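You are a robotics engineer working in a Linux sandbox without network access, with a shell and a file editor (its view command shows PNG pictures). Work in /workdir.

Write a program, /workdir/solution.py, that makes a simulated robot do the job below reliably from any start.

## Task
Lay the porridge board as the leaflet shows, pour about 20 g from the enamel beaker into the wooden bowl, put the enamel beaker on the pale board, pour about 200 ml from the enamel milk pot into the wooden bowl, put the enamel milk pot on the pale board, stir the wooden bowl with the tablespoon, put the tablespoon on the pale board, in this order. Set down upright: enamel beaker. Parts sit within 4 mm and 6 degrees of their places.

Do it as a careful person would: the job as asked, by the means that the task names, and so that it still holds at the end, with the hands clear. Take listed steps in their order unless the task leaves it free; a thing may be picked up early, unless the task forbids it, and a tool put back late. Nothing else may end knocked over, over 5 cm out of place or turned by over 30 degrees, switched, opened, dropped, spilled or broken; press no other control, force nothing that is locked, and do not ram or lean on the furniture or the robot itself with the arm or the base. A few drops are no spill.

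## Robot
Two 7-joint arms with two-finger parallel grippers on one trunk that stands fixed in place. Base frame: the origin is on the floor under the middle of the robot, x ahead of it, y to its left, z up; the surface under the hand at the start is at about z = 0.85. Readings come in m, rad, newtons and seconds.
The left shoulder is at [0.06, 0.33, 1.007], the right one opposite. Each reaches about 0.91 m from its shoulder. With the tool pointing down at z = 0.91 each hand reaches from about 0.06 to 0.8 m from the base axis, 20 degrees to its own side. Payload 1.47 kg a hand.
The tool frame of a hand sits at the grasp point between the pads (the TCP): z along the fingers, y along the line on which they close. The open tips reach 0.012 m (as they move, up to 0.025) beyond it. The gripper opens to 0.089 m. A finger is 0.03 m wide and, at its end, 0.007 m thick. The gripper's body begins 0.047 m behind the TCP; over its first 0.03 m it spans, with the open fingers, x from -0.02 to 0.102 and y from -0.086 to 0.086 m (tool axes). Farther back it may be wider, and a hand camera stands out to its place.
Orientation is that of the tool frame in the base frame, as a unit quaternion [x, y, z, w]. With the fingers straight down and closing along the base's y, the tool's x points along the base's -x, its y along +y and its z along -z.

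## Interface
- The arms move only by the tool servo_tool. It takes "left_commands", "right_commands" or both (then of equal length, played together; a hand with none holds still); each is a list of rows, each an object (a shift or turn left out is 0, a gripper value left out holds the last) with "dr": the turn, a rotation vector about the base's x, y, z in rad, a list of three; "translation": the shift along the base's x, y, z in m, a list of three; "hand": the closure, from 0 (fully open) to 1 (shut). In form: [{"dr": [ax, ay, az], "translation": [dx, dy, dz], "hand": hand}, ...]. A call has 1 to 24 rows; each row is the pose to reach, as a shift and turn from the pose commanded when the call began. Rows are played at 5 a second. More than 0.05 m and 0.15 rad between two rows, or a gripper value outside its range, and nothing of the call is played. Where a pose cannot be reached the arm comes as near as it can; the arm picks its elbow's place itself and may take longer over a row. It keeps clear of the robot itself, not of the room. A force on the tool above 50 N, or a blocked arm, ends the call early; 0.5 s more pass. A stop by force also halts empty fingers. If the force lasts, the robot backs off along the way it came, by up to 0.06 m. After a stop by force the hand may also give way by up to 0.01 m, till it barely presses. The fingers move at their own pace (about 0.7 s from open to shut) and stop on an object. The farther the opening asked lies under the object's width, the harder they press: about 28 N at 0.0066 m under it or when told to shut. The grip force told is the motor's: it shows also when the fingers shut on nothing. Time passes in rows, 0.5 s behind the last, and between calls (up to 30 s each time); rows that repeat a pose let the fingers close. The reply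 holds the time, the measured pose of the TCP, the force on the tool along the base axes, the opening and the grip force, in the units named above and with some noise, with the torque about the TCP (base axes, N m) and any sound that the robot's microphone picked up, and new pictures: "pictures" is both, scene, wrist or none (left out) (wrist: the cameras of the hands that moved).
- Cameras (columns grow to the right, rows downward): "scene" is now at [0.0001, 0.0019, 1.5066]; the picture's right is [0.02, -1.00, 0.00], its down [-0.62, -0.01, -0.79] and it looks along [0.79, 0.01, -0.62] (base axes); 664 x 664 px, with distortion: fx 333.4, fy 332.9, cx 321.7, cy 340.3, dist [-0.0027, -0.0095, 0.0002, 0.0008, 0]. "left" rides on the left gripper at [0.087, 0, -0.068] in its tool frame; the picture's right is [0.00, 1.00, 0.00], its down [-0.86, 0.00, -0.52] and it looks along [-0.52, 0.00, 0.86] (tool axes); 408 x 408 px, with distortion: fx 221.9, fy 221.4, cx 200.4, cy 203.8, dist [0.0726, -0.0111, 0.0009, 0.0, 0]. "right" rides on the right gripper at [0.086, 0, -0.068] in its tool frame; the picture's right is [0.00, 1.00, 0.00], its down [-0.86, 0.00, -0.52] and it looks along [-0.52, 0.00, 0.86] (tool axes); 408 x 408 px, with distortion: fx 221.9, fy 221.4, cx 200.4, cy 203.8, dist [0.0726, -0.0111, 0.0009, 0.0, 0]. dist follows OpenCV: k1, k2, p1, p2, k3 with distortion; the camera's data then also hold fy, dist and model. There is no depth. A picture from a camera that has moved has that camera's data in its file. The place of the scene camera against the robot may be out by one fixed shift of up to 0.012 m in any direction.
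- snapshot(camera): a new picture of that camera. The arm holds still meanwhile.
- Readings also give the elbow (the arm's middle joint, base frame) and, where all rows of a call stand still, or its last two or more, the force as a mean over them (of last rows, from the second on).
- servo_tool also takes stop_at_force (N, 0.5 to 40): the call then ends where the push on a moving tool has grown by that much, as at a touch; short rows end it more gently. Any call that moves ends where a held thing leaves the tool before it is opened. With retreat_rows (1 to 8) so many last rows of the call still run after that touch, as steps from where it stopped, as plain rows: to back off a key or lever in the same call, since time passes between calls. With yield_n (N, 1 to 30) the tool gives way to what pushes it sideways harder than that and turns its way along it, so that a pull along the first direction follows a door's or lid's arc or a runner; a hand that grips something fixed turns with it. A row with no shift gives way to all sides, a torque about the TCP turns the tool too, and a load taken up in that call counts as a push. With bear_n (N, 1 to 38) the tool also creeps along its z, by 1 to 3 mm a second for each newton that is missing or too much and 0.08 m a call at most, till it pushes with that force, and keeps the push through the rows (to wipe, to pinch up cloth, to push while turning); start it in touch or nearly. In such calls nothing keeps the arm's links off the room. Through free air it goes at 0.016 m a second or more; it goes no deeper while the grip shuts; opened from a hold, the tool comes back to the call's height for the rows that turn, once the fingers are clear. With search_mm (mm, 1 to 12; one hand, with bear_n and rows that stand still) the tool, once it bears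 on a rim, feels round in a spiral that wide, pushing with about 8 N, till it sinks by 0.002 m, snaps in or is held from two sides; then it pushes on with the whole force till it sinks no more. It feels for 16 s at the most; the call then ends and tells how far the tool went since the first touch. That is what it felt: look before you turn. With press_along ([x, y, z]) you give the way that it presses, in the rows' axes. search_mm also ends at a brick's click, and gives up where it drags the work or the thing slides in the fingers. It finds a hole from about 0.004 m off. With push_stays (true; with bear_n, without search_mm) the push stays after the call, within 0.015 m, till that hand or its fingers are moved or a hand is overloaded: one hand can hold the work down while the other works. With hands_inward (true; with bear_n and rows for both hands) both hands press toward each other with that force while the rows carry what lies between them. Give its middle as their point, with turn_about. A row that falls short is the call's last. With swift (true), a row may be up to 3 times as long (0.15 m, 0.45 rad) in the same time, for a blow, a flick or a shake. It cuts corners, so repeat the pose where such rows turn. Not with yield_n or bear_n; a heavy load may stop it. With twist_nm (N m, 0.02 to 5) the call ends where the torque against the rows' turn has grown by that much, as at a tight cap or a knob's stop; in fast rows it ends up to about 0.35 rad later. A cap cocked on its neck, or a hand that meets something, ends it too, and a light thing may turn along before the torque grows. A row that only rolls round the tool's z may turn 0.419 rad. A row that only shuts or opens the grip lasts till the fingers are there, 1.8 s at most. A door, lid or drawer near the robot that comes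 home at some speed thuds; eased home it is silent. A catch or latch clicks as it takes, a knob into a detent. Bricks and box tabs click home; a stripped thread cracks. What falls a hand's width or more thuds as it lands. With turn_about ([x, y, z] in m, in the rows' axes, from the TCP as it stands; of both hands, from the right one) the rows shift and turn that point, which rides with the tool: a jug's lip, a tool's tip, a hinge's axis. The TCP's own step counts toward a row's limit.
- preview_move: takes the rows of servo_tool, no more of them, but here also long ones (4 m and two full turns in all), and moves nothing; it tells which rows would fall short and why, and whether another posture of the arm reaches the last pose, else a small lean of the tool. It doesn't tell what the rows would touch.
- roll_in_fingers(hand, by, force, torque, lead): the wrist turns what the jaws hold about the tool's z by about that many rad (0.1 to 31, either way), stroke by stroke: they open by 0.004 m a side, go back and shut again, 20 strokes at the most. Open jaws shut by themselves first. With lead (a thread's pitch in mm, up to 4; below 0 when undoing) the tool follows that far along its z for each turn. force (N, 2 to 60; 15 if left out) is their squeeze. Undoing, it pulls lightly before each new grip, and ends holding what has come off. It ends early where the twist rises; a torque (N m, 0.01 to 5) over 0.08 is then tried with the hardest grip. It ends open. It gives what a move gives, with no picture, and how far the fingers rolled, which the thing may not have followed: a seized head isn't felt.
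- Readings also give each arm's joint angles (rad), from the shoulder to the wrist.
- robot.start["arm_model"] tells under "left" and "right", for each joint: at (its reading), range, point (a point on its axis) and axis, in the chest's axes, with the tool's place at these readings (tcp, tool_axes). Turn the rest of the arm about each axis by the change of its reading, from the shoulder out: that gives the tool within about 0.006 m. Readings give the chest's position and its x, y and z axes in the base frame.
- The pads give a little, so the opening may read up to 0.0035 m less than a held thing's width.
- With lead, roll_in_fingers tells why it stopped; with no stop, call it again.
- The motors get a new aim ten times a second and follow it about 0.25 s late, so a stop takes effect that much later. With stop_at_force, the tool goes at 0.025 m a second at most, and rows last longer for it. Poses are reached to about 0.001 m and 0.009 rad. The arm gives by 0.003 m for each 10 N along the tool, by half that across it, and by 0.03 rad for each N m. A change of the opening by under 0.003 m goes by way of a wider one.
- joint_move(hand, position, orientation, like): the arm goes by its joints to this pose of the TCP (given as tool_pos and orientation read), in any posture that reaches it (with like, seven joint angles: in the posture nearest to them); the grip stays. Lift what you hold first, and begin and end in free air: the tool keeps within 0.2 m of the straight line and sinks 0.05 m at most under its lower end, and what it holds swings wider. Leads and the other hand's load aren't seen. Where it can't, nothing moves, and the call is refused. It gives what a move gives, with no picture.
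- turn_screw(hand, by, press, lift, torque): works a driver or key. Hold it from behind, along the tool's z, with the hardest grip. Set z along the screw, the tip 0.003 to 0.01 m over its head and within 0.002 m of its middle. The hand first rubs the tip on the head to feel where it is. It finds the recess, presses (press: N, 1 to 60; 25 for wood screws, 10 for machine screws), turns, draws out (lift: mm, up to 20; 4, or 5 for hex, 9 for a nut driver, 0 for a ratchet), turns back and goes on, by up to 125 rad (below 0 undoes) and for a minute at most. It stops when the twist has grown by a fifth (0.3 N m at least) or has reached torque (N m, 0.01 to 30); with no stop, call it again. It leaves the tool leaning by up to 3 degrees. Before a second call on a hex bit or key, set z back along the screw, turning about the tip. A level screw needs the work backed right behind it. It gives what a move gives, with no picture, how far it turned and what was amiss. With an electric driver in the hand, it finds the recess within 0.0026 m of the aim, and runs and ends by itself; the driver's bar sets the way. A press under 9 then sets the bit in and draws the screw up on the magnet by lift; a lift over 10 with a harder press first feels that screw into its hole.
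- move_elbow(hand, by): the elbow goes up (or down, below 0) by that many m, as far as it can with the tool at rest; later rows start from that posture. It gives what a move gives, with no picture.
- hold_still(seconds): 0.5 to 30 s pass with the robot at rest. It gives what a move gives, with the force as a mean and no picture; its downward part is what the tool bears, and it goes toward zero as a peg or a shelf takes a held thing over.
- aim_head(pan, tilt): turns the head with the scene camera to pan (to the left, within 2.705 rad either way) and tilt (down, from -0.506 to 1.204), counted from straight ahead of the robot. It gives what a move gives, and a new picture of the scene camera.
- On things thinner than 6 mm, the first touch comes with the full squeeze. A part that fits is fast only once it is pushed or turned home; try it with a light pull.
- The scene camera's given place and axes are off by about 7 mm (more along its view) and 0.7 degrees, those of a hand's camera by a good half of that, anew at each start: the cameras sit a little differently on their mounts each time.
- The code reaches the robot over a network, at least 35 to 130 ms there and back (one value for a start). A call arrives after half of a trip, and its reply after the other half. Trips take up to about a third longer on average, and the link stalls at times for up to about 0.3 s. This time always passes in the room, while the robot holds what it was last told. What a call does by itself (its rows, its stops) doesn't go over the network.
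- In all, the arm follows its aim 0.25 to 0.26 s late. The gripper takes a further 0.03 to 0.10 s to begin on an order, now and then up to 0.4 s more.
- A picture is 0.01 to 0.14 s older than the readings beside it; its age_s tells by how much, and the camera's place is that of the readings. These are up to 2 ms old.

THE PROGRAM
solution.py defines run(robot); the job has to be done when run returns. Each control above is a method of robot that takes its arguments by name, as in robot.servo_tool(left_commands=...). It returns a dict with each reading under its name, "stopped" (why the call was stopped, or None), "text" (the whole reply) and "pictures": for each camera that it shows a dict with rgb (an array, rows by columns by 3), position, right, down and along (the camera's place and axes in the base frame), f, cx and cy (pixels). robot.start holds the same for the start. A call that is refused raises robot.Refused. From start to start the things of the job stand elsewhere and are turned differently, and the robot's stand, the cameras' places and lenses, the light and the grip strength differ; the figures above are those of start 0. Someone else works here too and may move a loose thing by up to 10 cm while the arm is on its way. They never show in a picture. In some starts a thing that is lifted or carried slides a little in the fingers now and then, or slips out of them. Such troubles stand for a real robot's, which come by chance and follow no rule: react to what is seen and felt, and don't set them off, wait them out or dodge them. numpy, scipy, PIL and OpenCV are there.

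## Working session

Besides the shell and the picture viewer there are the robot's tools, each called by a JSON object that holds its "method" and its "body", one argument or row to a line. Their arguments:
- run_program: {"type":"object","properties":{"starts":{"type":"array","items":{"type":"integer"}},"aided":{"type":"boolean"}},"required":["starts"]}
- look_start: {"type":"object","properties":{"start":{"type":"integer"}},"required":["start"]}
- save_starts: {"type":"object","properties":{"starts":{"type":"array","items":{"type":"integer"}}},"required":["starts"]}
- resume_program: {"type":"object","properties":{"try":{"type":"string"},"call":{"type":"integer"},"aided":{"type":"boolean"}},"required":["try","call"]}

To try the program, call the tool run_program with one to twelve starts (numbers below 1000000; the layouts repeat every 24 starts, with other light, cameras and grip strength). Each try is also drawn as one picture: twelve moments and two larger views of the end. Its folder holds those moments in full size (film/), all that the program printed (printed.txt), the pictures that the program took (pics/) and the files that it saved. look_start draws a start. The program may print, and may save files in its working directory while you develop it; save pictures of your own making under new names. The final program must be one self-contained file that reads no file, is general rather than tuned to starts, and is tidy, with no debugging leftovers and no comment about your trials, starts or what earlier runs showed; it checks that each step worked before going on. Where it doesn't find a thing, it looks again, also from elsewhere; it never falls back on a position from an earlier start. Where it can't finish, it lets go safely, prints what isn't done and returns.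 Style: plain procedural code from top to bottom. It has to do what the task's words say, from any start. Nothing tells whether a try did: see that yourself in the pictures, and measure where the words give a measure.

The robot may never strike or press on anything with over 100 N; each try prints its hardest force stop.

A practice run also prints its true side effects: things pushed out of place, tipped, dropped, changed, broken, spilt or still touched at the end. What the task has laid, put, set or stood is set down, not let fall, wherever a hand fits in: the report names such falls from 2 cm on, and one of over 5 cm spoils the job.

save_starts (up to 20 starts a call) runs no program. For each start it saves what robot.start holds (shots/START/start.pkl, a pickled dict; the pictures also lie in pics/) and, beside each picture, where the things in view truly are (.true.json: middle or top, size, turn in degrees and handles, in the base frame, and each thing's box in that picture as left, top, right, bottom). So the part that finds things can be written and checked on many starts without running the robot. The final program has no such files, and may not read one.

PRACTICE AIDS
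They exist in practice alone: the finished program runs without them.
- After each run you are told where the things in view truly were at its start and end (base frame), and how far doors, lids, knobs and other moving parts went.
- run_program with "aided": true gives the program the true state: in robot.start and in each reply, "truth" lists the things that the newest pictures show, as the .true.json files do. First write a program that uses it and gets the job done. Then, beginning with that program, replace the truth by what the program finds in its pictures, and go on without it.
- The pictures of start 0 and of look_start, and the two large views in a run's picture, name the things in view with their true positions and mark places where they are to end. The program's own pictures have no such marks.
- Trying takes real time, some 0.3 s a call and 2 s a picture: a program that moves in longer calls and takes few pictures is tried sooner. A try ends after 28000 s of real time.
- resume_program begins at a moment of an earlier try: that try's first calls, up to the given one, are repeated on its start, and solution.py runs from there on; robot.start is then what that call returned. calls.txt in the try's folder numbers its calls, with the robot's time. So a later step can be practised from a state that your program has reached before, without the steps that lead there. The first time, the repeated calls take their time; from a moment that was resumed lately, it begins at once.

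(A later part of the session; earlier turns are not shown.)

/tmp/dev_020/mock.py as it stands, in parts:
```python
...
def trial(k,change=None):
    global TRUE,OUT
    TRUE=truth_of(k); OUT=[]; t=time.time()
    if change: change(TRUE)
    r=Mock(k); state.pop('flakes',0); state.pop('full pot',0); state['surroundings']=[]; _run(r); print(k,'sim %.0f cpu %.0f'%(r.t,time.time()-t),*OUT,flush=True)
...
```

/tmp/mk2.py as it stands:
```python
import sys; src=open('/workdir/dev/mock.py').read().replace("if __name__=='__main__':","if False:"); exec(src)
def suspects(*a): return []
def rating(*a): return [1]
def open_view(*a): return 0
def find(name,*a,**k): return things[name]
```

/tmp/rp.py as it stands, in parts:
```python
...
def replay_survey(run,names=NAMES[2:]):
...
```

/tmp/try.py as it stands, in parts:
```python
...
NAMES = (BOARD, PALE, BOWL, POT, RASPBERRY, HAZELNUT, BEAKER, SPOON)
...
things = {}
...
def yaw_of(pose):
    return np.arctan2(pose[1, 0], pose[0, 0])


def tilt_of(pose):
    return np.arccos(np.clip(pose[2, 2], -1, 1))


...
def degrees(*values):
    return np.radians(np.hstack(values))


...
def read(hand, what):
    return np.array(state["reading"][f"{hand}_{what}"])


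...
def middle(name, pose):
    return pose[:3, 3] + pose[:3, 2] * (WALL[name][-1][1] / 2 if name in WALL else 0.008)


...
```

```bash
cd /workdir && cat dev/p7_handle.py
```

```text
# ---------------------------------------------------------------- taking and setting down

# Opening on the way in and out, and the narrowest and widest opening of a proper hold.
FINGERS = {
    BOWL: (0.035, 0.003, 0.012), POT: (0.035, 0.003, 0.014), BEAKER: (0.085, 0.043, 0.057),
    RASPBERRY: (0.066, 0.041, 0.055), HAZELNUT: (0.066, 0.041, 0.055), SPOON: (0.036, 0.005, 0.023),
}
# The spoon's handle is narrower than this where it is not meant to be gripped.
HANDLE_WIDTH = 0.0143
# Where the pads bear, in the tool frame.
PADS = shift(0, 0, 0.008)
# How far the full pot sags in the fingers.
SAG = np.radians(5.5)
# Heights at which a thing's lowest point clears the boards, the bowl and the pot.
LEVELS = (0.888, 0.938, 0.975)


def spoon_grasps():
    """Grasps on the spoon's handle; the deeper and shallower ones serve where it does not lie flat."""
    found = []
    for x, yaw, lean, cost in ((-0.045, 0, 30, 0), (-0.045, 0, 15, 0.3), (-0.045, 0, 42, 0.3), (-0.045, 0, 0, 1),
                               (-0.045, 180, 0, 1), (-0.065, 180, 20, 1.5), (-0.065, 0, 20, 2), (-0.08, 0, 0, 3),
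                               (-0.08, 180, 0, 3), (-0.085, 0, 25, 3)):
        lean = np.radians(lean)
        for height, more in ((-0.004, 0), (0.0012, 0.3), (0.004, 4)):
            tip = shift(x, 0, height + 0.015 * np.sin(lean)) @ pointing(np.radians(yaw), lean)
            found.append((tip @ shift(0, 0, -tip_reach(0.013)), cost + more))
    return found


def lying_grasps(pose):
    """Grasps on a lying jar: across it, best from the lid's side so that it can be stood up; or by its two ends."""
    found = []
    for yaw in np.arctan2(*-pose[2, 1::-1]) + degrees(range(-50, 51, 10)):
        for back, cost in ((0.008, 0), (0.014, 1)):
            found += [(shift(0, 0, 0.036) @ pointing(yaw, np.radians(lean)) @ shift(0, 0, -back), cost + lean / 60)
                      for lean in (52, 64, 76, 90)]
            found += [(shift(0, 0, 0.026) @ pointing(yaw, np.radians(lean)) @ turn(0, 0, np.radians(roll))
                       @ shift(0, 0, -back), cost + 2) for lean, roll in ((90, 90), (90, -90), (90, 180), (115, 180))]
    return found


def grasps(name):
    """Tool poses in the thing's frame at which it can be held, each with a cost."""
    if name == SPOON:
        return spoon_grasps()
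    if name in JARS and tilt_of(things[name]) > 0.7:
        return lying_grasps(things[name])
    found = []
    for yaw in degrees(range(0, 360, 15)):
        if name in JARS:
            found += [(shift(0, 0, 0.036) @ pointing(yaw, np.radians(lean)) @ shift(0, 0, -0.008), abs(lean - 20) / 60)
                      for lean in (0, 20, 38, 52)]
        if name == BEAKER:
            found += [(shift(0, 0, 0.04) @ pointing(yaw, np.radians(lean)) @ shift(0, 0, -0.008), abs(lean - 68) / 25)
                      for lean in (56, 66, 74)]
        for side in (np.pi / 2, -np.pi / 2):
            if name == BOWL:
                rim = turn(0, 0, yaw) @ shift(0.0694, 0, 0.049) @ turn(0, np.radians(17.5), 0)
                found += [(rim @ pointing(side, lean) @ shift(0, 0, -0.01), 2 * lean) for lean in degrees(0, 20)]
            if name == POT and abs(np.cos(yaw)) < 0.75:
                rim = turn(0, 0, yaw) @ shift(0.0515, 0, 0.084)
                found += [(rim @ pointing(side, lean) @ shift(0, 0, -0.008), 1.5 * lean + abs(np.cos(yaw)) / 2)
                          for lean in degrees(0, 20)]
    return found


def away(poses):
    """The two tool poses by which the open fingers leave each of the poses, or come to it in reverse."""
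    near = poses @ shift(0, 0, -0.035)
    slope = np.hypot(poses[..., 0, 2], poses[..., 1, 2])
    near[..., 2, 3] += 0.05 * np.maximum(slope - 0.5, 0)
    return np.stack([near, shift(0, 0, 0.03) @ near @ shift(0, 0, -0.01)], -3)


def raised(name, poses, level):
    """The thing's poses lifted, if need be, until its lowest point is at the level."""
    poses = np.array(poses)
    poses[..., 2, 3] += np.maximum(level - moved(poses, skin(name))[..., 2].min(-1), 0)
    return poses


def freed(name):
    """A thing's pose after the least step aside that lets it rise without brushing its neighbours."""
    if name == state["held"]:
        return things[name]
    rising = moved(things[name], skin(name)) + np.multiply.outer((0.015, 0.04, 0.07), UP)[:, None]
    for length in (0, 0.008, 0.016, 0.028):
        steps = ring(length, 0, 12 if length else 1)
        gaps = gap_to_tall(rising + steps[:, None, None], name).min((1, 2))
        if gaps.max() > 0.003:
            break
    return shift(steps[np.argmax(gaps)]) @ things[name]


def carrying(name, start, goals, levels):
    """Ways (as poses of the thing) from a start up to a level, across, and down to each goal; and their costs."""
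    poses, costs = goals
    ways = [np.stack([np.broadcast_to(raised(name, start, level), poses.shape), raised(name, poses, level), poses], 1)
            for level in levels]
    swing = np.linalg.norm(turn_between(start, poses), axis=1)
    return np.concatenate(ways), np.concatenate([costs + 0.25 * swing + 4 * (level - levels[0]) for level in levels])


def turned(places, costs, step=30):
    """Goals that are each of the places turned all round, with the places' costs."""
    yaws = np.array([turn(0, 0, yaw) for yaw in degrees(range(0, 360, step))])
    return (np.array(places)[:, None] @ yaws).reshape(-1, 4, 4), np.repeat(costs, len(yaws))


def plan_grasp(hand, name, routes):
    """The best grasp after which the arm can follow one of routes(grip): its tool pose and cost, or None."""
    width, lifted, heads = FINGERS[name][0], shift(0.02 * UP) @ freed(name), []
    for grasp, cost in grasps(name):
        pose = things[name] @ grasp
        head = np.r_[away(pose)[::-1], [pose, lifted @ grasp]]
        room = clearance(head[None], width, name, None, np.zeros(4, bool)).min()
        failures = sum(misfit(pose, failed) < 0.045 for failed in state["failed"])
        if room > state["least room"] and stretch(hand, head).max() < 0.64:
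            heads.append((head, np.linalg.inv(grasp), cost + 30 * max(0.02 - room, 0) + 2 * failures))
    ways, costs, grips = [], [], []
    for head, grip, cost in heads:
        poses, route_costs = routes(grip)
        ways.append(np.concatenate([np.broadcast_to(head, (len(poses), 4, 4, 4)), poses @ np.linalg.inv(grip)], 1))
        twist = turn_between(pointing(bearing(hand, head[0, :3, 3])), head[0])
        costs.append(cost + route_costs + 0.15 * np.linalg.norm(twist))
        grips.append(np.broadcast_to(grip, (len(poses), 4, 4)))
    if not ways:
        return None
    ways, costs, grips = map(np.concatenate, (ways, costs, grips))
    best = choose(hand, ways, costs, width, name, grips, range(4, ways.shape[1]), least=state["least room"])
    return best and (ways[best[0], 2], best[1])


def holding():
    name = state["held"]
    return name is not None and FINGERS[name][1] < read(state["hand"], "width") < FINGERS[name][2]


def note_looks():
    """Remember the edges in a band round the outline of the thing that has just been gripped."""
    hand, name = state["hand"], state["held"]
    picture, pose = take_picture(hand), tool(hand) @ state["grip"]
    view, mask = lens(picture) @ pose, open_view(picture, name, pose)
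    points, normals, _ = contours(view, name)
    seen = points @ view[:, :3].T + view[:, 3]
    band = np.pad(normals, ((0, 0), (0, 1))) * seen[:, 2:] * np.linspace(-6, 6, 7)[:, None, None]
    seen = (seen + band).reshape(-1, 3)
    points = np.linalg.solve(view[:, :3], (seen - view[:, 3]).T).T
    points = points[mask.ravel()[gather(mask, pixels(view, points))] > 0]
    state["looks"] = points, grain_at(picture, pixels(view, points[None]))[0]


def slide(length):
    """How the held thing's pose in the tool changes when it slides down so far.

    Below 0, the beaker's taper presses it out mouth first, and its foot sinks meanwhile.
    """
    if length >= 0:
        return shift(length * tool(state["hand"])[2, :3] * (-1, 0, -1))
    mouth = moved(state["grip"], [WALL[BEAKER][-1][1] * UP])[0]
    sinking = 23 * min(-length, 0.008) * np.sin(tilt_of(things[BEAKER]))
    return shift(mouth - length * state["grip"][:3, 2]) @ turn(0, sinking, 0) @ shift(-mouth)


def held_fit(picture):
    """How the held thing sits in the fingers: as it did, unless the picture clearly shows that it has slid."""
    pose, (points, grain) = tool(state["hand"]), state["looks"]
    pads = shift(0, 0, 0.02) if state["held"] == SPOON else PADS
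    outward = 0.02 if state["held"] == BEAKER else 0
    downward = 0 if state["held"] == BEAKER and tilt_of(things[BEAKER]) > 0.7 else 0.0225
    angles, drops = np.mgrid[-24:25:1.5, -outward:downward + 1e-4:0.00125].reshape(2, -1)
    grips = np.array([slide(drop) @ pads @ turn(0, np.radians(angle), 0) @ np.linalg.inv(pads)
                      for angle, drop in zip(angles, drops)]) @ state["grip"]
    now = grain_at(picture, pixels(lens(picture) @ pose, moved(grips, points)))
    scores = (now * grain).sum((1, 2)) / np.sqrt((now * now).sum((1, 2)) * (grain * grain).sum() + 1e-9)
    scores -= 0.002 * np.abs(angles) + 2 * np.abs(drops)
    best, still = np.argmax(scores), scores[(np.abs(angles) < 2) & (np.abs(drops) < 0.002)].max()
    debug("hold", state["held"], "best %.1f %.4f %.2f still %.2f" % (angles[best], drops[best], scores[best], still))
    return grips[best] if scores[best] > max(still + (0.15 if state["held"] == POT else 0.07), 0.4) else state["grip"]


def check_hold():
    """Look at the held thing and note how it sits in the fingers; return the picture."""
    hand, name = state["hand"], state["held"]
    if not holding():
        raise Slipped(f"the {name} is not in the fingers")
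    picture = take_picture(hand)
    state["grip"] = held_fit(picture)
    things[name] = tool(hand) @ state["grip"]
    debug("   width %.4f" % read(hand, "width"), versus(name))
    return picture


def carry(poses, step=0.03, swing=0.12):
    """Lead the held thing through the poses; where it cannot go on, bring it back the way it came."""
    hand, name = state["hand"], state["held"]
    way = np.array([tool(hand), *(np.asarray(poses) @ np.linalg.inv(state["grip"]))])
    arrived = move(hand, way[1:], step, swing)
    if not arrived and holding():
        way = np.r_[way[:1], between(way[None], step, swing)[0][0]]
        move(hand, way[np.argmin(misfit(way, tool(hand)))::-1])
    things[name] = tool(hand) @ state["grip"]
    if not arrived:
        raise Slipped(f"the {name} could not be carried all the way")


def release():
    """Open the fingers and take the hand clear."""
    hand, name = state["hand"], state["held"]
    things[name] = tool(hand) @ state["grip"]
    set_fingers(hand, FINGERS[name][0])
    state["held"] = None
    way = away(tool(hand))
    move(hand, [*way, shift(0.03 * UP) @ way[1]], 0.02)


def still_there(name, picture):
    """Whether a picture from close by shows the thing just where it is thought to be."""
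    masks = [open_view(picture, name)]
    here = rating(name, things[name], [picture], masks)[0]
    best = polish(name, things[name], [picture], masks, freedom(BOWL))[1]
    debug("   still there?", name, "%.2f %.2f" % (here, best), versus(name))
    return here > 0.5 and best < here + 0.08


def grasp(hand, name, pose, certain):
    """Close the fingers at the pose, unless a last look casts doubt on the thing's place; tell whether they hold it."""
    place = things[name]
    near, far = away(pose)
    arrived = move(hand, [far], width=FINGERS[name][0])
    if arrived and not (certain or still_there(name, take_picture(hand))):
        return False
    state.update(hand=hand, held=name, grip=np.linalg.inv(pose) @ place)
    if arrived and move(hand, [near], 0.02) and move(hand, [near]) and move(hand, [pose], 0.006, stop_at_force=5):
        set_fingers(hand, 0)
    if not holding() or (name == SPOON and read(hand, "width") < HANDLE_WIDTH):
        release()
        things[name] = place
        state["failed"].append(pose)
        return False
    debug("grasped", name, read(hand, "width"), (tool(hand) - pose)[:3, 3], versus(name))
    return True


def lift(start):
    """Raise the thing that has just been gripped a little over the pose from which it is to be carried."""
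    name = state["held"]
    note_looks()
    carry([shift(0.015 * UP) @ start], 0.01)
    if name == POT:
        tangent = np.cross(state["grip"][:3, 2], (0, np.sign(state["grip"][1, 3]), 0))
        state["grip"] = turn(SAG * tangent) @ state["grip"]
    check_hold()
    if name == POT:
        note_looks()


def fetch(hand, name, routes, cost):
    """Measure a thing's place and grasp it so that one of routes(grip) can follow; tell whether it is held.

    The arm starts from rest unless it finds a grasp of about the given cost from where it has looked.
    """
    doubted = None
    for _ in range(3):
        seen_by = locate(name, hand)[0]["camera"]
        plan = seen_by == hand and plan_grasp(hand, name, routes)
        if not plan or plan[1] > cost + 0.5:
            rest(seen_by)
            plan = plan_grasp(hand, name, routes)
        if not plan:
            return False
        start = freed(name)
        if grasp(hand, name, plan[0], doubted is not None and apart(doubted, things[name]) < 0.003):
            lift(start)
            return True
        doubted = things[name]
    return False


def routes_to(name, goals, _grip):
    """High ways of a thing from where it is to the goals, which are the same for every grip."""
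    return carrying(name, freed(name), goals, LEVELS[2:])


def best_hand(name, routes, hands):
    """The cost of the best grasp that one of the hands has, and that hand; or None."""
    plans = [(plan_grasp(hand, name, routes), hand) for hand in hands]
    return min(((plan[1], hand) for plan, hand in plans if plan), default=None)


def plan_taking(name, routes, hands):
    """The best grasp's cost and hand, its routes, and the goals to which the thing must first go, if any; or None."""
    lying = tilt_of(things[name]) > 0.7
    best = None if lying else best_hand(name, routes, hands)
    if best:
        return *best, routes, None
    for goals in [handy_goals(name, routes, hands)] + ([lying_goals(name)] if lying and name in JARS else []):
        best = best_hand(name, partial(routes_to, name, goals), HANDS)
        if best:
            return *best, partial(routes_to, name, goals), goals
    return None


def take(name, routes, hands=HANDS):
    """Take a thing so that one of routes(grip) can follow; if need be, first stand it up or bring it nearer.

    Where it is hemmed in, each new look is followed by a plan with less room to spare.
    """
    state["least room"] = LEAST_ROOM
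    for _ in range(12):
        for hand in HANDS:
            rest(hand)
        keep_track()
        plan = plan_taking(name, routes, hands)
        if plan is None:
            locate(name)
            state["least room"] = max(state["least room"] - 0.004, -0.008)
            continue
        cost, hand, ways, goals = plan
        if fetch(hand, name, ways, cost):
            if goals is None and tilt_of(things[name]) < 0.7:
                return
            if not (goals and set_down(lambda: goals)):
                set_aside()
            state["least room"] = LEAST_ROOM
    raise Trouble(f"the {name} could not be taken")


def free_goals(name):
    """Free places on the table in front, where both hands reach well."""
    places, costs = [], []
    for x in (0.3, 0.36, 0.42):
        for y in np.arange(-0.25, 0.4, 0.07):
            points = np.r_[ring(0.1 if name in (SPOON, BOWL, POT) else 0.05, 0, 16), [(0, 0, 0)]] + (x, y, TABLE + 0.01)
            if gap_to_tall(points, name).min() > 0.02 and gap_to_flat(points).min() > 0.009:
                places.append(shift(x, y, TABLE))
                costs.append(8 * np.hypot(x - 0.38, y - 0.15))
    poses, costs = turned(np.reshape(places, (-1, 4, 4))[np.argsort(costs)[:6]], np.sort(costs)[:6])
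    if name == SPOON:
        costs = costs + 2 * (1 - poses[:, :2, 0] @ (0.8, -0.6))
    return poses, costs


def lying_goals(name):
    """Free places for a jar that cannot be stood up as it is held; best with its lid toward the robot."""
    poses, costs = free_goals(name)
    return poses @ lying_jar(0, 0, 0, np.pi), costs + 2 * (1 - poses[:, 0, 0])


def handy_goals(name, routes, hands):
    """Free places in front from which, turned as it would be there, one of the hands could use the thing."""
    poses, costs = free_goals(name)
    place, good = things[name], []
    for index in np.argsort(costs)[:30 if name in (POT, SPOON) else 0]:
        things[name] = poses[index]
        if len(good) < 8 and any(plan_grasp(hand, name, routes) for hand in hands):
            good.append(index)
    things[name] = place
    return (poses[good], costs[good]) if good else (poses, costs)


def set_aside():
    """Set the held thing down on a free place in front."""
    name = state["held"]
    if not (set_down(lambda: free_goals(name)) or (name in JARS and set_down(lambda: lying_goals(name)))):
        raise Trouble(f"there is no room to set the {name} down")


def set_down(goals):
    """Carry the held thing to one of goals(), set it down there and let go; tell whether one was in reach."""
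    hand, name = state["hand"], state["held"]
    keep_track()
    for _ in range(4):
        poses, costs = carrying(name, things[name], goals(), LEVELS)
        ways = poses @ np.linalg.inv(state["grip"])
        ways = np.concatenate([ways, away(ways[:, -1])], 1)
        best = choose(hand, ways, costs, FINGERS[name][0], name, state["grip"], range(3), travel=[1],
                      least=state["least room"] - 0.002)
        if not best:
            return False
        *way, goal = poses[best[0]]
        grip = state["grip"]
        carry(way)
        picture = check_hold()
        if keep_track() or state["grip"] is not grip:
            continue
        if name in RECESS and off_middle(name, goal) < 0.01:
            carry([shift(0.02 * UP) @ goal])
            board, doubt = things[BOARD], (0.001, 0.001, 1e-6, 1e-6, 1e-6, 0.005)
            things.update(fit({BOARD: board}, [picture, check_hold()], {BOARD: doubt})[0])
            goal = things[BOARD] @ np.linalg.inv(board) @ goal
        lower(goal)
        release()
        return True
    return False


def lower(goal):
    """Bring the held thing down on the goal until it bears on something."""
    hand, name = state["hand"], state["held"]
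    gap = 0.014 if name in RECESS else 0.024
    for _ in range(2):
        carry([shift(gap * UP) @ goal], 0.012, 0.06)
    move(hand, [shift(-(gap + 0.022) * UP) @ tool(hand)], 0.0025, stop_at_force=4)
    height = (tool(hand) @ state["grip"])[2, 3] - goal[2, 3]
    debug("lowered", name, "%.4f" % height, (tool(hand) @ state["grip"] - goal)[:2, 3], state["reading"]["stopped"] is not None)
    if name in JARS and height > 0.005 and off_middle(name, goal) < 0.01:
        call("servo_tool", **{f"{hand}_commands": [{}] * 5}, bear_n=8, search_mm=4, press_along=(-UP).tolist())
        debug("felt", state["reading"]["text"][:400], (tool(hand) @ state["grip"] - goal)[:3, 3])
```

```bash
cd /workdir && cat dev/p8_steps.py
```

```text
# ---------------------------------------------------------------- putting things in their places


def pale_goals(name):
    """Places on the pale board, cheapest where they leave most room for the other tools."""
    board = things[PALE] @ turn(0, 0, 0 if things[PALE][0, 1] > 0 else np.pi) @ shift(0, 0, SLAB[PALE][2])
    best = {BEAKER: (0.0, 0.04), POT: (0.1, 0.005), SPOON: (0.05, -0.04)}[name]
    spots = np.array([(x, y) for x in np.arange(-0.13, 0.135, 0.01) for y in np.arange(-0.055, 0.06, 0.01)])
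    costs = (10 if name == SPOON else 60) * np.linalg.norm(np.c_[np.abs(spots[:, 0]), spots[:, 1]] - best, axis=1)
    costs += 2.0 * (spots[:, 0] < 0) * (name == POT)
    poses, costs = turned([board @ shift(*spot, 0) for spot in spots], costs, 15 if name == SPOON else 30)
    points = moved(poses, skin(name))
    foot = points[:, skin(name)[:, 2] < 0.01]
    edge = (np.array(SLAB[PALE][:2]) / 2 - np.abs(moved(np.linalg.inv(board), foot)[..., :2])).min((1, 2))
    room = gap_to_tall(points, name).min(1)
    costs = costs + 60 * np.maximum(0.014 - edge, 0) + 60 * np.maximum(0.025 - room, 0)
    order = np.flatnonzero((edge > 0.002) & (room > 0.006))
    order = order[np.argsort(costs[order])]
    order = np.r_[order[:60], order[60:600:7], order[600::37]]
    return poses[order], costs[order]


def goals_of(name):
    """The poses in which a thing may end, and their costs."""
    if name in RECESS:
        return turned([recess(name)], [0.0], 15 if name in JARS else 30)
    return pale_goals(name)


def in_place(name):
    """Whether a thing, as last seen, stands level in its recess or on the pale board."""
    local = np.linalg.inv(things[BOARD if name in RECESS else PALE]) @ things[name]
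    if name in RECESS:
        top = moved(local, [WALL[name][-1][1] * UP])[0]
        limit = 0.005 if name in state["placed"] else 0.003
        return np.linalg.norm(top[:2] - RECESS[name][:2]) < limit and tilt_of(local) < 0.1
    return (np.abs(local[:2, 3]) < np.array(SLAB[PALE][:2]) / 2 - 0.015).all() and tilt_of(local) < 0.1


def measure(name, hand):
    """Measure a part's pose and the board's in the same pictures; return the hand that has looked."""
    pictures = locate(name, hand)
    things.update(fit({BOARD: things[BOARD]}, pictures, {BOARD: freedom(BOARD)})[0])
    return pictures[0]["camera"]


def centre_bowl(hand):
    """Slide the bowl, which has some play in its recess, until a look shows it near the middle."""
    limit = 0.0032 if "flakes" in state else 0.0022
    for _ in range(3):
        debug("bowl off", (things[BOWL] - recess(BOWL))[:2, 3], versus(BOWL), versus(BOARD))
        goal = standing(*recess(BOWL)[:3, 3], yaw_of(things[BOWL]))
        if not limit < off_middle(BOWL, things[BOWL]) < 0.007:
            return
        rest(hand)
        plan = plan_grasp(hand, BOWL, lambda _: (goal[None, None], np.zeros(1)))
        if plan and grasp(hand, BOWL, plan[0], False):
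            move(hand, [goal @ np.linalg.inv(state["grip"])], 0.001, stop_at_force=6)
            release()
        hand = measure(BOWL, hand)


def inspect(name, hand=None):
    """Look whether a thing is in its place."""
    if name == BOWL:
        centre_bowl(measure(name, hand))
    elif name in JARS:
        measure(name, hand)
    else:
        search(name, hand)
    debug("in place?", name, in_place(name), (np.linalg.inv(things[BOARD if name in RECESS else PALE]) @ things[name])[:3, 3], versus(name), versus(BOARD))
    return in_place(name)


def put(name):
    """Set a thing, held or not, in its place, until a look shows that it is there."""
    state["placed"].discard(name)
    for _ in range(6):
        try:
            if state["held"] is None:
                take(name, lambda grip: routes_to(name, goals_of(name), grip))
            if not set_down(lambda: goals_of(name)):
                set_aside()
            elif inspect(name, state["hand"]):
                state["placed"].add(name)
                return
        except Slipped as trouble:
            recover(trouble)
    raise Trouble(f"the {name} would not come to its place")


def tidy():
    """Put back whatever has left the place where it was put."""
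    for hand in HANDS:
        rest(hand)
    keep_track()
    for name in NAMES:
        if name in state["placed"] and not in_place(name) and not inspect(name):
            put(name)


def recover(trouble):
    """Say what went wrong and get the hand free, setting down whatever it still holds."""
    debug("recover", trouble)
    print(f"Trouble: {trouble}.")
    hand, name = state["hand"], state["held"]
    if name is None:
        return
    try:
        if holding() and name in LIP_PATH and tilt_of(things[name]) > 0.6:
            tip(0)
        if holding() and name == SPOON and tilt_of(things[name]) > 0.6:
            carry([raised(name, things[name], LEVELS[1])])
        check_hold()
        set_aside()
    except Trouble:
        if holding():
            move(hand, [shift(-0.3 * UP) @ tool(hand)], 0.004, stop_at_force=4)
        if holding() and not state["reading"]["stopped"]:
            raise Trouble(f"the {name} can be set down nowhere and stays in the hand")
        release()
        things[name] = upright(name, things[name])
        rest(locate(name, hand)[0]["camera"])


# ---------------------------------------------------------------- work at the bowl

FLAKE_GRAMS = 20.0
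MILK_GRAMS = 203.0
# For each tilt of a vessel (degrees), how far its lip is beyond the bowl's middle and above the bowl's foot.
LIP_PATH = {
    BEAKER: ((0, -0.01, 0.17), (60, 0.01, 0.124), (82, 0.025, 0.096), (90, 0.004, 0.086), (118, 0.006, 0.086)),
    POT: ((0, -0.03, 0.175), (45, 0.02, 0.145), (70, 0.032, 0.11), (88, 0.037, 0.085)),
}
# Grams that the pot weighs after it has run off at a tilt, and those tilts.
POT_KEEPS = ((270, 294, 332, 430), (86, 82, 77, 60))
# Tilts at which nothing comes out.
HELD_BACK = {BEAKER: 82.0, POT: 45.0}
# Variance (square grams) of a weighing that lasts one second.
WEIGHING_NOISE = 255.0
# Area of the bowl's floor (square millimetres) whose looks change when a gram of flakes lands.
FLAKE_AREA = 850.0


def pouring(name, grip, headings, tilts):
    """Poses (headings x tilts) of a vessel that tips into the bowl toward each heading."""
    tool_axes = np.linalg.inv(grip)
    toward = -tool_axes[:2, 3] if name == POT else tool_axes[:2, 2]
    lip = turn(0, 0, np.arctan2(toward[1], toward[0])) @ shift(WALL[name][-1][0], 0, WALL[name][-1][1])
    angles, aheads, heights = np.transpose(LIP_PATH[name])
    tipped = [shift(np.interp(tilt, angles, aheads), 0, np.interp(tilt, angles, heights)) @ turn(0, np.radians(tilt), 0)
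              for tilt in tilts]
    poses = tipped @ np.linalg.inv(lip)
    poses[:, 2, 3] += np.maximum(0.107 - moved(poses @ tool_axes, [CAMERA])[:, 0, 2], 0)
    return np.array([standing(*things[BOWL][:3, 3], heading) for heading in headings])[:, None] @ poses


def stirring(headings, slopes):
    """Poses of the spoon above the bowl and with its tip near the bowl's floor, for each slope and heading."""
    dipped = [shift(0.004, 0, 0.0135) @ turn(0, slope, 0) @ shift(-0.099, 0, -0.014) for slope in slopes]
    poses = np.array([standing(*things[BOWL][:3, 3], heading) @ pose for pose in dipped for heading in headings])
    return np.stack([shift(0.075 * UP) @ poses, poses, *(shift(step) @ poses for step in ring(0.024, 0, 4))], 1)


def use_routes(name, grip, levels):
    """Ways of a tool from where it is, at one of the levels, to its work at the bowl; and their costs."""
    headings = degrees(range(0, 360, 15))
    if name == SPOON:
        work, costs = stirring(headings, degrees(70, 62, 52)), np.repeat((0, 0.2, 0.6), len(headings))
    else:
        work, costs = pouring(name, grip, headings, [point[0] for point in LIP_PATH[name]]), 0
    ways, costs = carrying(name, freed(name), (work[:, 0], costs), levels)
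    return np.concatenate([ways, np.tile(work[:, 1:], (len(levels), 1, 1, 1))], 1), costs


def bring_to_bowl(name):
    """Take a tool and hold it over the bowl; return the poses that are planned for its work."""
    take(name, lambda grip: use_routes(name, grip, LEVELS[2:]), ["left"])
    keep_track()
    for _ in range(4):
        hand, grip = state["hand"], state["grip"]
        poses, costs = use_routes(name, grip, LEVELS)
        best = choose(hand, poses @ np.linalg.inv(grip), costs, float(read(hand, "width")), name, grip,
                      range(poses.shape[1]), travel=[1], least=0.002)
        if not best or not in_place(BOWL):
            break
        carry(poses[best[0], :3], 0.025, 0.1)
        check_hold()
        if not keep_track() and state["grip"] is grip:
            state["heading"] = np.arctan2(*poses[best[0], -1, 1::-1, 2])
            return poses[best[0], 2:]
    raise Slipped(f"the {name} cannot be used as it is held")


def use(name):
    """Do a tool's work at the bowl, taking the tool afresh if it slips."""
    for _ in range(8):
        tidy()
        try:
            poses = bring_to_bowl(name)
            if name == BEAKER:
                pour_flakes()
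            elif name == POT:
                pour_milk()
            else:
                stir(*poses[:2])
            return
        except Slipped as trouble:
            recover(trouble)
    raise Trouble(f"the {name} could not be used")


def tip(tilt, shakes=0):
    """Tip the held vessel over the bowl from its present tilt to this one (degrees), then shake it lengthwise."""
    name = state["held"]
    now = np.degrees(tilt_of(things[name]))
    stride = 1.3 if name == POT and tilt > HELD_BACK[POT] else 6.5
    tilts = np.linspace(now, tilt, 2 + int(abs(tilt - now) / stride))[1:]
    poses = pouring(name, state["grip"], [state["heading"]], tilts)[0]
    strokes = [poses[-1] @ shift(0, 0, stroke) for stroke in [-0.016, 0.016] * shakes + [0, 0] * bool(shakes)]
    carry([*poses, *strokes], 0.04)
    if not holding():
        raise Slipped(f"the {name} is not in the fingers")


def floor_pattern():
    """Tip the beaker back and look at the bowl's floor: its fine pattern by the millimetre, and where it is in view."""
    tip(HELD_BACK[BEAKER])
    picture = check_hold()
    grid = np.dstack([*np.mgrid[-50:51, -50:51] / 1000, np.full((101, 101), 0.012)])
    spots = np.float32(pixels(lens(picture) @ things[BOWL], grid))
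    mask = picture["inside"].copy()
    paint_out(mask, lens(picture), moved(things[BEAKER], SHAPES[BEAKER][0]))
    shown = np.float32(cv2.remap(mask, spots, None, cv2.INTER_NEAREST))
    logs = np.log(np.maximum(cv2.remap(picture["rgb"], spots, None, cv2.INTER_LINEAR), 0) + 8) * shown[..., None]
    level = cv2.GaussianBlur(logs, (0, 0), 6) / (cv2.GaussianBlur(shown, (0, 0), 6)[..., None] + 1e-6)
    return logs - level, (cv2.erode(shown, np.ones((3, 3))) > 0) & (np.linalg.norm(grid[..., :2], axis=2) < 0.047)


def landed(before, after):
    """Roughly how many grams of flakes have landed between two patterns of the bowl's floor."""
    near, shown = np.ones((3, 3)), before[1] & after[1]
    change = np.maximum(after[0] - cv2.dilate(before[0], near), cv2.erode(before[0], near) - after[0]).max(2)
    changed = cv2.morphologyEx(np.uint8((change > 0.08) & shown), cv2.MORPH_OPEN, np.ones((2, 2)))
    return -np.log(1 - changed.sum() / (shown.sum() + 100)) * np.pi * 47 ** 2 / FLAKE_AREA


def pour_flakes():
    """Shake the flakes out in small lots.

    The camera tells roughly how much each lot was, and long weighings at the wrist correct the sum: a Kalman filter
    keeps the beaker's first weight, the grams poured and the true grams for each gram seen.
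    """
    hand, pattern = state["hand"], floor_pattern()
    if "flakes" not in state:
        state["flakes"] = np.array([weigh(hand, 720), 0.0, 1.05]), np.diag([WEIGHING_NOISE / 720, 0.0, 0.06])
        debug("beaker weighs", state["flakes"][0][0])
    values, spread = state["flakes"]
    tilt = 93 + 0.2 * values[1]
    for _ in range(300):
        lack = FLAKE_GRAMS - values[1]
        if np.sqrt(spread[1, 1]) > max(0.95, lack / 3.5):
            scale = np.array([1.0, -1.0, 0.0])
            gain = spread @ scale / (scale @ spread @ scale + WEIGHING_NOISE / 30)
            grams = weigh(hand, 30)
            values += gain * (grams - scale @ values)
            spread -= np.outer(gain, scale @ spread)
            debug("   weighed %.1f" % grams, values, np.sqrt(np.diag(spread)))
        elif lack < 0.5 or tilt > 125:
            break
        elif (np.linalg.inv(state["grip"]) @ PADS)[2, 3] < 0.028:
            raise Slipped(f"the {BEAKER} has slid too far in the fingers")
        else:
            tip(tilt, 2 if lack > 4 else 1)
            before, pattern = pattern, floor_pattern()
            seen = landed(before, pattern)
            step = np.array([[1, 0, 0], [0, 1, seen], [0, 0, 1]])
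            values[:] = step @ values
            spread[:] = step @ spread @ step.T + np.diag([0, 0.004 + 0.05 * seen + 0.05 * seen ** 2, 0.0005 * seen])
            debug("   lot at %.1f seen %.2f" % (tilt, seen), values, np.sqrt(np.diag(spread)), "grip %.4f" % (np.linalg.inv(state["grip"]) @ PADS)[2, 3])
            tilt += 0.7 * max(1 - seen / np.clip(lack / 5, 0.3, 1.4), -3)
    debug("flakes poured", values, np.sqrt(np.diag(spread)))
    tip(0)
    check_hold()
    if abs(values[1] - FLAKE_GRAMS) > 6:
        raise Trouble(f"{values[1]:.0f} g came out of the {BEAKER}")
    print(f"Poured {values[1]:.1f} g from the {BEAKER}.")


def pour_milk():
    """Pour nearly all that is asked in one go, then top up, weighing the pot in between."""
    hand = state["hand"]
    tip(HELD_BACK[POT])
    if "full pot" not in state:
        state["full pot"] = weigh(hand, 90)
    full = state["full pot"]
    tilt = np.interp(full - MILK_GRAMS, *POT_KEEPS)
    for _ in range(10):
        tip(tilt)
        call("hold_still", seconds=1.0)
        tip(HELD_BACK[POT])
        lack = MILK_GRAMS - (full - weigh(hand, 45))
        debug("milk at %.1f full %.1f lack %.1f" % (tilt, full, lack))
        if lack < 7:
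            break
        tilt += min(lack / 7, 8)
    tip(0)
    if abs(lack) > 25:
        raise Trouble(f"{MILK_GRAMS - lack:.0f} g came out of the {POT}")
    check_hold()
    print(f"Poured {MILK_GRAMS - lack:.0f} g from the {POT}.")


def stir(above, low):
    """Dip the spoon to just over the bowl's floor, lead it round and round, and let it drip off."""
    hand, height = state["hand"], 0.0
    carry([shift(0.025 * UP) @ low], 0.015)
    if not move(hand, [low @ np.linalg.inv(state["grip"])], 0.004, stop_at_force=2.5):
        height = (tool(hand) @ state["grip"])[2, 3] - low[2, 3] + 0.005
    debug("dipped", height, versus(SPOON))
    circle = [shift(step) @ low for step in ring(0.024, height, 12)]
    for _ in range(4):
        carry(circle * 2)
        check_hold()
    carry([shift(height * UP) @ low, above], 0.012)
    call("hold_still", seconds=4)
    check_hold()


# ---------------------------------------------------------------- the job

STEPS = [(f"lay the {name} on the {BOARD}", put, name) for name in RECESS] + [
    (f"see that the {BOWL} is in the middle of its recess", inspect, BOWL),
    (f"pour 20 g from the {BEAKER}", use, BEAKER), (f"put the {BEAKER} on the {PALE}", put, BEAKER),
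    (f"pour 200 ml from the {POT}", use, POT), (f"put the {POT} on the {PALE}", put, POT),
    (f"stir the {BOWL}", use, SPOON), (f"put the {SPOON} on the {PALE}", put, SPOON)]


def run(robot):
    state.clear()
    state.update(robot=robot, reading=robot.start, arms=robot.start["arm_model"],
                 chest=shift(robot.start["chest position"]), errors={each: np.zeros(6) for each in (*HANDS, "scene")},
                 hand="left", held=None, placed=set(), heading=0.0, surroundings=[], failed=[])
    things.clear()
    open_steps = [text for text, _, _ in STEPS] + ["check that everything is still in its place"]
    try:
        survey()
        debug_all()
        for _, step, name in STEPS:
            debug("STEP", open_steps[0])
            step(name)
            print(f"Done: {open_steps.pop(0)}.")
        inspect(BOWL)
        tidy()
        print(f"Done: {open_steps.pop(0)}.")
    except (Trouble, robot.Refused) as trouble:
        try:
            recover(trouble)
        except (Trouble, robot.Refused) as further:
            print(f"While letting go: {further}.")
    for hand in HANDS:
        if state["held"] is None or hand != state["hand"]:
            rest(hand)
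    for text in open_steps:
        print(f"Not done: {text}.")
```

```bash
cd /workdir && cat > /tmp/t1.py <<'E'
exec(open('/tmp/mk2.py').read())
for k in (5,8,13,21,2): trial(k)
E
cat > /tmp/t2.py <<'E'
exec(open('/tmp/rp.py').read())
import sys
for run in sys.argv[1:]:
    print('=====',run)
    replay_survey(run)
    for n in NAMES: print(n, None if n not in things else (np.round(middle(n,things[n]),4), round(np.degrees(yaw_of(things[n]))), round(np.degrees(tilt_of(things[n])))))
E
(timeout 550 python /tmp/t1.py > /tmp/t1.out 2>&1 &) ; timeout 550 python /tmp/t2.py 020_start104 020_start109 020_start117 > /tmp/t2.out 2>&1; cat /tmp/t1.out; grep -v "^   wall" /tmp/t2.out | cut -c1-150
```

```text
Done: lay the wooden bowl on the porridge board.
Done: lay the raspberry jar on the porridge board.
Done: lay the hazelnut jar on the porridge board.
Done: see that the wooden bowl is in the middle of its recess.
Poured 20.0 g from the enamel beaker.
Done: pour 20 g from the enamel beaker.
Done: put the enamel beaker on the pale board.
Poured 203 g from the enamel milk pot.
Done: pour 200 ml from the enamel milk pot.
Done: put the enamel milk pot on the pale board.
Done: stir the wooden bowl.
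Done: put the tablespoon on the pale board.
Done: check that everything is still in its place.
5 sim 421 cpu 35 | Gl0.4/31 Pl0.2/46 | Gr4.6/15 Pr2.4/26 Gl0.7/24 Pl0.7/24 | Gl1.1/18 Pl1.1/18 | | Gl3.1/14 | Pl1.5/43 (0,35) | Gl2.9/15 | Pl0.7/29 (100,5) | Gr3.9/29 Pr2.4/35 Gl4.6/12 | Pl4.1/4 (-60,-45)
Done: lay the wooden bowl on the porridge board.
Done: lay the raspberry jar on the porridge board.
Done: lay the hazelnut jar on the porridge board.
Done: see that the wooden bowl is in the middle of its recess.
Poured 20.0 g from the enamel beaker.
Done: pour 20 g from the enamel beaker.
Done: put the enamel beaker on the pale board.
Poured 203 g from the enamel milk pot.
Done: pour 200 ml from the enamel milk pot.
Done: put the enamel milk pot on the pale board.
Done: stir the wooden bowl.
Done: put the tablespoon on the pale board.
Done: check that everything is still in its place.
8 sim 444 cpu 38 | Gl0.6/27 Pl0.2/25 | Gl1.4/27 Pl1.7/21 | Gl4.1/20 Pl1.6/28 Gr1.2/19 Pr1.3/17 | | Gl3.0/15 | Pl1.2/43 (0,35) | Gl2.8/15 | Pl0.6/29 (100,5) | Gr3.0/31 Pr1.9/45 Gl3.0/13 | Pl2.5/38 Gl3.1/16 Pl3.1/11 (-50,-45)
Done: lay the wooden bowl on the porridge board.
Done: lay the raspberry jar on the porridge board.
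Done: lay the hazelnut jar on the porridge board.
Done: see that the wooden bowl is in the middle of its recess.
Poured 20.0 g from the enamel beaker.
Done: pour 20 g from the enamel beaker.
Done: put the enamel beaker on the pale board.
Poured 203 g from the enamel milk pot.
Done: pour 200 ml from the enamel milk pot.
Done: put the enamel milk pot on the pale board.
Done: stir the wooden bowl.
Done: put the tablespoon on the pale board.
Done: check that everything is still in its place.
13 sim 395 cpu 35 | Gl0.6/40 Pl0.2/40 | Gl1.2/25 Pl0.6/29 | Gl1.3/13 Pl1.2/13 | | Gl2.0/22 | Pl1.4/36 (0,35) | Gl2.3/15 | Pl0.7/29 (100,5) | Gr5.3/48 Pr3.7/36 Gl4.0/13 | Pl3.2/10 (-50,-45)
===== 020_start104
   rated porridge board 1 0.96 0.55 [0.5235 0.0374 0.858 ] -89 0
   rated porridge board 1 0.96 0.55 [0.5235 0.0374 0.858 ] -89 0
   rated pale board 1 0.9 0.55 [0.7311 0.228  0.858 ] 88 0
   rated pale board 1 0.89 0.55 [0.7308 0.228  0.858 ] 89 0
   rated pale board 1 0.68 0.55 [0.7757 0.0765 0.858 ] 141 0
calibrated 0.94 [ 3. -2.  8.  3. -4.  5.] [-1.  4. -9. -3.  6.  1.] [ -2.  -5.  -1. -10.  -5. -12.]
   rated wooden bowl 13 0.81 0.72 [0.4869 0.3049 0.8815] 0 0
   rated wooden bowl 13 0.57 0.72 [0.5172 0.3378 0.8815] 0 0
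   rated wooden bowl 13 0.37 0.72 [0.4766 0.1058 0.8975] 0 0
   rated enamel milk pot 13 0.71 0.72 [ 0.526  -0.2275  0.8993] 99 0
   rated enamel milk pot 13 0.42 0.72 [0.5166 0.3197 0.8992] 9 0
   rated enamel milk pot 13 0.41 0.72 [ 0.7466 -0.2646  0.8992] -36 0
   rated enamel milk pot 12 0.65 0.55 [ 0.5259 -0.2273  0.8993] 99 0
   rated enamel milk pot 12 0.65 0.55 [ 0.5259 -0.2273  0.8993] 99 0
   rated enamel milk pot 12 0.49 0.55 [0.5806 0.3398 0.8993] 0 0
   rated enamel milk pot 12 0.47 0.55 [0.5146 0.3384 0.8992] 12 0
   lean 1.3 0.86 0.34
   rated raspberry jar 13 0.83 0.72 [0.7891 0.1963 0.887 ] 0 0
   lying [0.7601 0.1836 0.885 ] 0.24 [0.7598 0.182  0.885 ] 0.26
   rated raspberry jar 13 0.43 0.72 [0.7598 0.182  0.885 ] 23 90
   lying [ 0.5299 -0.188   0.8758] 0.23 [ 0.5279 -0.1906  0.874 ] 0.22
   rated raspberry jar 13 0.39 0.72 [ 0.5279 -0.1906  0.874 ] -154 90
   lying [0.601  0.3258 0.8748] 0.76 [0.6013 0.3261 0.874 ] 0.75
   rated hazelnut jar 13 0.59 0.72 [0.6013 0.3261 0.874 ] -177 90
   lying [0.6018 0.3236 0.8768] 0.41 [0.6064 0.3267 0.874 ] 0.51
   rated hazelnut jar 13 0.38 0.72 [0.6064 0.3267 0.874 ] -171 90
   lying [0.5909 0.3668 0.8741] 0.24 [0.591  0.3664 0.874 ] 0.24
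   rated hazelnut jar 13 0.33 0.72 [0.591  0.3664 0.874 ] -88 90
   lying [0.6025 0.3208 0.8727] 0.36 [0.6013 0.326  0.874 ] 0.75
   rated hazelnut jar 12 0.6 0.55 [0.6013 0.326  0.874 ] -176 90
   lying [0.6028 0.3217 0.8723] 0.35 [0.6013 0.326  0.874 ] 0.75
   rated hazelnut jar 12 0.6 0.55 [0.6013 0.326  0.874 ] -176 90
   rated hazelnut jar 12 0.44 0.55 [0.6015 0.3271 0.876 ] 0 0
   lying [0.5348 0.4073 0.875 ] 0.24 [0.5311 0.4048 0.874 ] 0.26
   rated hazelnut jar 12 0.45 0.55 [0.5311 0.4048 0.874 ] 93 90
   rated enamel beaker 13 0.82 0.72 [ 0.6756 -0.1234  0.8923] 0 0
   rated enamel beaker 13 0.4 0.72 [0.8215 0.0958 0.8923] 0 0
   rated enamel beaker 13 0.46 0.72 [0.7936 0.094  0.9033] 0 0
   rated tablespoon 13 0.64 0.72 [ 0.475  -0.3669  0.858 ] 16 0
   rated tablespoon 13 0.59 0.72 [ 0.4998 -0.3644  0.858 ] -172 0
   rated tablespoon 13 0.52 0.72 [ 0.737  -0.2524  0.858 ] -94 0
   rated tablespoon 12 0.83 0.67 [ 0.5053 -0.3599  0.858 ] 16 0
   rated tablespoon 12 0.83 0.67 [ 0.5053 -0.36    0.858 ] 16 0
   propped [0.6121 0.4053 0.8766] 10.2 0.0
   rated tablespoon 12 0.63 0.67 [0.6229 0.4101 0.858 ] -6 0
   rated tablespoon 12 0.62 0.67 [ 0.5129 -0.3607  0.858 ] -164 0
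calibrated 0.95 [ 3. -2.  8.  3. -4.  5.] [-1.  4. -9. -3.  6.  1.] [ -2.  -5.  -1. -10.  -5. -12.]
porridge board (array([0.519 , 0.0432, 0.858 ]), -89, 0)
pale board (array([0.7205, 0.2347, 0.858 ]), 90, 0)
wooden bowl (array([0.4869, 0.3049, 0.8815]), 0, 0)
enamel milk pot (array([ 0.5259, -0.2273,  0.8993]), 99, 0)
raspberry jar (array([0.7891, 0.1963, 0.887 ]), 0, 0)
hazelnut jar (array([0.6013, 0.326 , 0.874 ]), -176, 90)
enamel beaker (array([ 0.6756, -0.1234,  0.8923]), 0, 0)
tablespoon (array([ 0.5053, -0.3599,  0.858 ]), 16, 0)
===== 020_start109
   rated porridge board 1 0.97 0.55 [0.4625 0.0739 0.858 ] 14 0
   rated porridge board 1 0.97 0.55 [0.4625 0.0739 0.858 ] 14 0
   rated pale board 1 0.93 0.55 [0.7228 0.23   0.858 ] 92 0
   rated pale board 1 0.93 0.55 [0.7228 0.2298 0.858 ] 92 0
   rated pale board 1 0.81 0.55 [0.7238 0.1907 0.858 ] 92 0
calibrated 0.95 [ 2.  3. -4.  3.  3. -2.] [ 2.  1.  0.  3. -6. -5.] [-3. -4.  2.  0. -3. -2.]
   rated wooden bowl 13 0.84 0.72 [0.4915 0.3165 0.8815] 0 0
   rated wooden bowl 13 0.84 0.72 [0.4918 0.3169 0.8815] 0 0
   rated enamel milk pot 13 0.77 0.72 [ 0.5059 -0.19    0.8992] 96 0
   rated enamel milk pot 13 0.44 0.72 [0.4915 0.2893 0.8992] 15 0
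   rated enamel milk pot 13 0.4 0.72 [ 0.7469 -0.2608  0.8993] -39 0
   lean 1.9 0.84 0.8
   rated raspberry jar 13 0.93 0.72 [0.7918 0.1627 0.887 ] 0 0
   lying [0.8357 0.1594 0.8741] 0.3 [0.837  0.1581 0.874 ] 0.27
   rated raspberry jar 13 0.52 0.72 [0.837  0.1581 0.874 ] 143 90
   lying [0.7728 0.153  0.8818] 0.32 [0.771  0.1556 0.885 ] 0.2
   rated raspberry jar 13 0.43 0.72 [0.771  0.1556 0.885 ] -160 90
   lean 17.3 0.81 0.36
   rated hazelnut jar 13 0.82 0.72 [0.6983 0.0588 0.8811] 1 17
   lying [0.7462 0.049  0.8701] 0.32 [0.7465 0.048  0.874 ] 0.27
   rated hazelnut jar 13 0.45 0.72 [0.7465 0.048  0.874 ] -30 90
   lying [0.6993 0.0526 0.8745] 0.31 [0.7019 0.0513 0.874 ] 0.31
   rated hazelnut jar 13 0.39 0.72 [0.7019 0.0513 0.874 ] 1 90
   rated enamel beaker 13 0.83 0.72 [ 0.6552 -0.1391  0.8923] 0 0
   rated enamel beaker 13 0.39 0.72 [0.8174 0.1123 0.8923] 0 0
   rated enamel beaker 13 0.35 0.72 [ 0.7435 -0.1677  0.8922] 0 0
   rated tablespoon 13 0.79 0.72 [ 0.5781 -0.3005  0.858 ] -180 0
   rated tablespoon 13 0.53 0.72 [ 0.8167 -0.3714  0.858 ] 108 0
   rated tablespoon 13 0.52 0.72 [ 0.7912 -0.3631  0.858 ] -69 0
calibrated 0.97 [ 2.  3. -4.  3.  3. -2.] [ 2.  1.  0.  3. -6. -5.] [-3. -3.  2.  1. -3. -3.]
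porridge board (array([0.4676, 0.0796, 0.858 ]), 15, 0)
pale board (array([0.7282, 0.2445, 0.858 ]), 92, 0)
wooden bowl (array([0.4915, 0.3165, 0.8815]), 0, 0)
enamel milk pot (array([ 0.5059, -0.19  ,  0.8992]), 96, 0)
raspberry jar (array([0.7918, 0.1627, 0.887 ]), 0, 0)
hazelnut jar (array([0.6983, 0.0588, 0.8811]), 1, 17)
enamel beaker (array([ 0.6552, -0.1391,  0.8923]), 0, 0)
tablespoon (array([ 0.5781, -0.3005,  0.858 ]), -180, 0)
===== 020_start117
   rated porridge board 1 0.95 0.55 [0.515  0.1711 0.858 ] -89 0
   rated porridge board 1 0.51 0.55 [0.5517 0.1422 0.858 ] -116 0
   rated porridge board 1 0.93 0.55 [0.5057 0.1702 0.858 ] -84 0
   rated pale board 1 0.91 0.55 [0.6897 0.3592 0.858 ] 92 0
   rated pale board 1 0.91 0.55 [0.6897 0.3592 0.858 ] 92 0
calibrated 0.97 [ 4.  3.  2. -1. -0.  4.] [-2. -0. -6.  8. -4.  7.] [ 9. -4. -0.  6. 17. 12.]
   there? porridge board right 0.70 0.57
   rated wooden bowl 13 0.82 0.72 [0.4684 0.3933 0.8815] 0 0
   rated wooden bowl 13 0.49 0.72 [0.5277 0.5036 0.8815] 0 0
   rated wooden bowl 13 0.56 0.72 [0.4636 0.3759 0.8815] 0 0
   rated enamel milk pot 13 0.76 0.72 [ 0.5191 -0.0853  0.8992] 90 0
   rated enamel milk pot 13 0.44 0.72 [0.4738 0.3738 0.8993] 57 0
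   rated enamel milk pot 13 0.42 0.72 [ 0.7564 -0.169   0.8993] 0 0
   rated raspberry jar 13 0.92 0.72 [0.6958 0.4468 0.887 ] 0 0
   lying [0.733  0.4678 0.8851] 0.28 [0.7305 0.4676 0.885 ] 0.28
   rated raspberry jar 13 0.56 0.72 [0.7305 0.4676 0.885 ] 18 90
   lying [0.6606 0.4269 0.8833] 0.33 [0.6593 0.4265 0.885 ] 0.28
   rated raspberry jar 13 0.5 0.72 [0.6593 0.4265 0.885 ] -149 90
   rated hazelnut jar 13 0.89 0.72 [0.6856 0.1019 0.876 ] 0 0
   lying [0.7195 0.0991 0.874 ] 0.27 [0.7206 0.0975 0.874 ] 0.29
   rated hazelnut jar 13 0.51 0.72 [0.7206 0.0975 0.874 ] 179 90
   lying [0.653  0.1078 0.8747] 0.27 [0.6527 0.1081 0.874 ] 0.25
   rated hazelnut jar 13 0.45 0.72 [0.6527 0.1081 0.874 ] 174 90
   rated enamel beaker 13 0.88 0.72 [ 0.6949 -0.0734  0.8923] 0 0
   rated enamel beaker 13 0.46 0.72 [0.8208 0.2009 0.8923] 0 0
   rated enamel beaker 13 0.38 0.72 [ 0.478  -0.0225  0.8922] 0 0
   rated tablespoon 13 0.8 0.72 [ 0.5708 -0.2055  0.858 ] -13 0
   rated tablespoon 13 0.5 0.72 [ 0.7395 -0.0309  0.858 ] 100 0
   rated tablespoon 13 0.5 0.72 [ 0.7989 -0.2704  0.858 ] -78 0
calibrated 0.97 [ 4.  3.  2. -1. -0.  4.] [-2. -0. -6.  8. -4.  7.] [10. -4. -0.  6. 17. 12.]
   there? porridge board right 0.69 0.55
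porridge board (array([0.5292, 0.1497, 0.858 ]), -90, 0)
pale board (array([0.7189, 0.3355, 0.858 ]), 90, 0)
wooden bowl (array([0.4684, 0.3933, 0.8815]), 0, 0)
enamel milk pot (array([ 0.5191, -0.0853,  0.8992]), 90, 0)
raspberry jar (array([0.6958, 0.4468, 0.887 ]), 0, 0)
hazelnut jar (array([0.6856, 0.1019, 0.876 ]), 0, 0)
enamel beaker (array([ 0.6949, -0.0734,  0.8923]), 0, 0)
tablespoon (array([ 0.5708, -0.2055,  0.858 ]), -13, 0)
```

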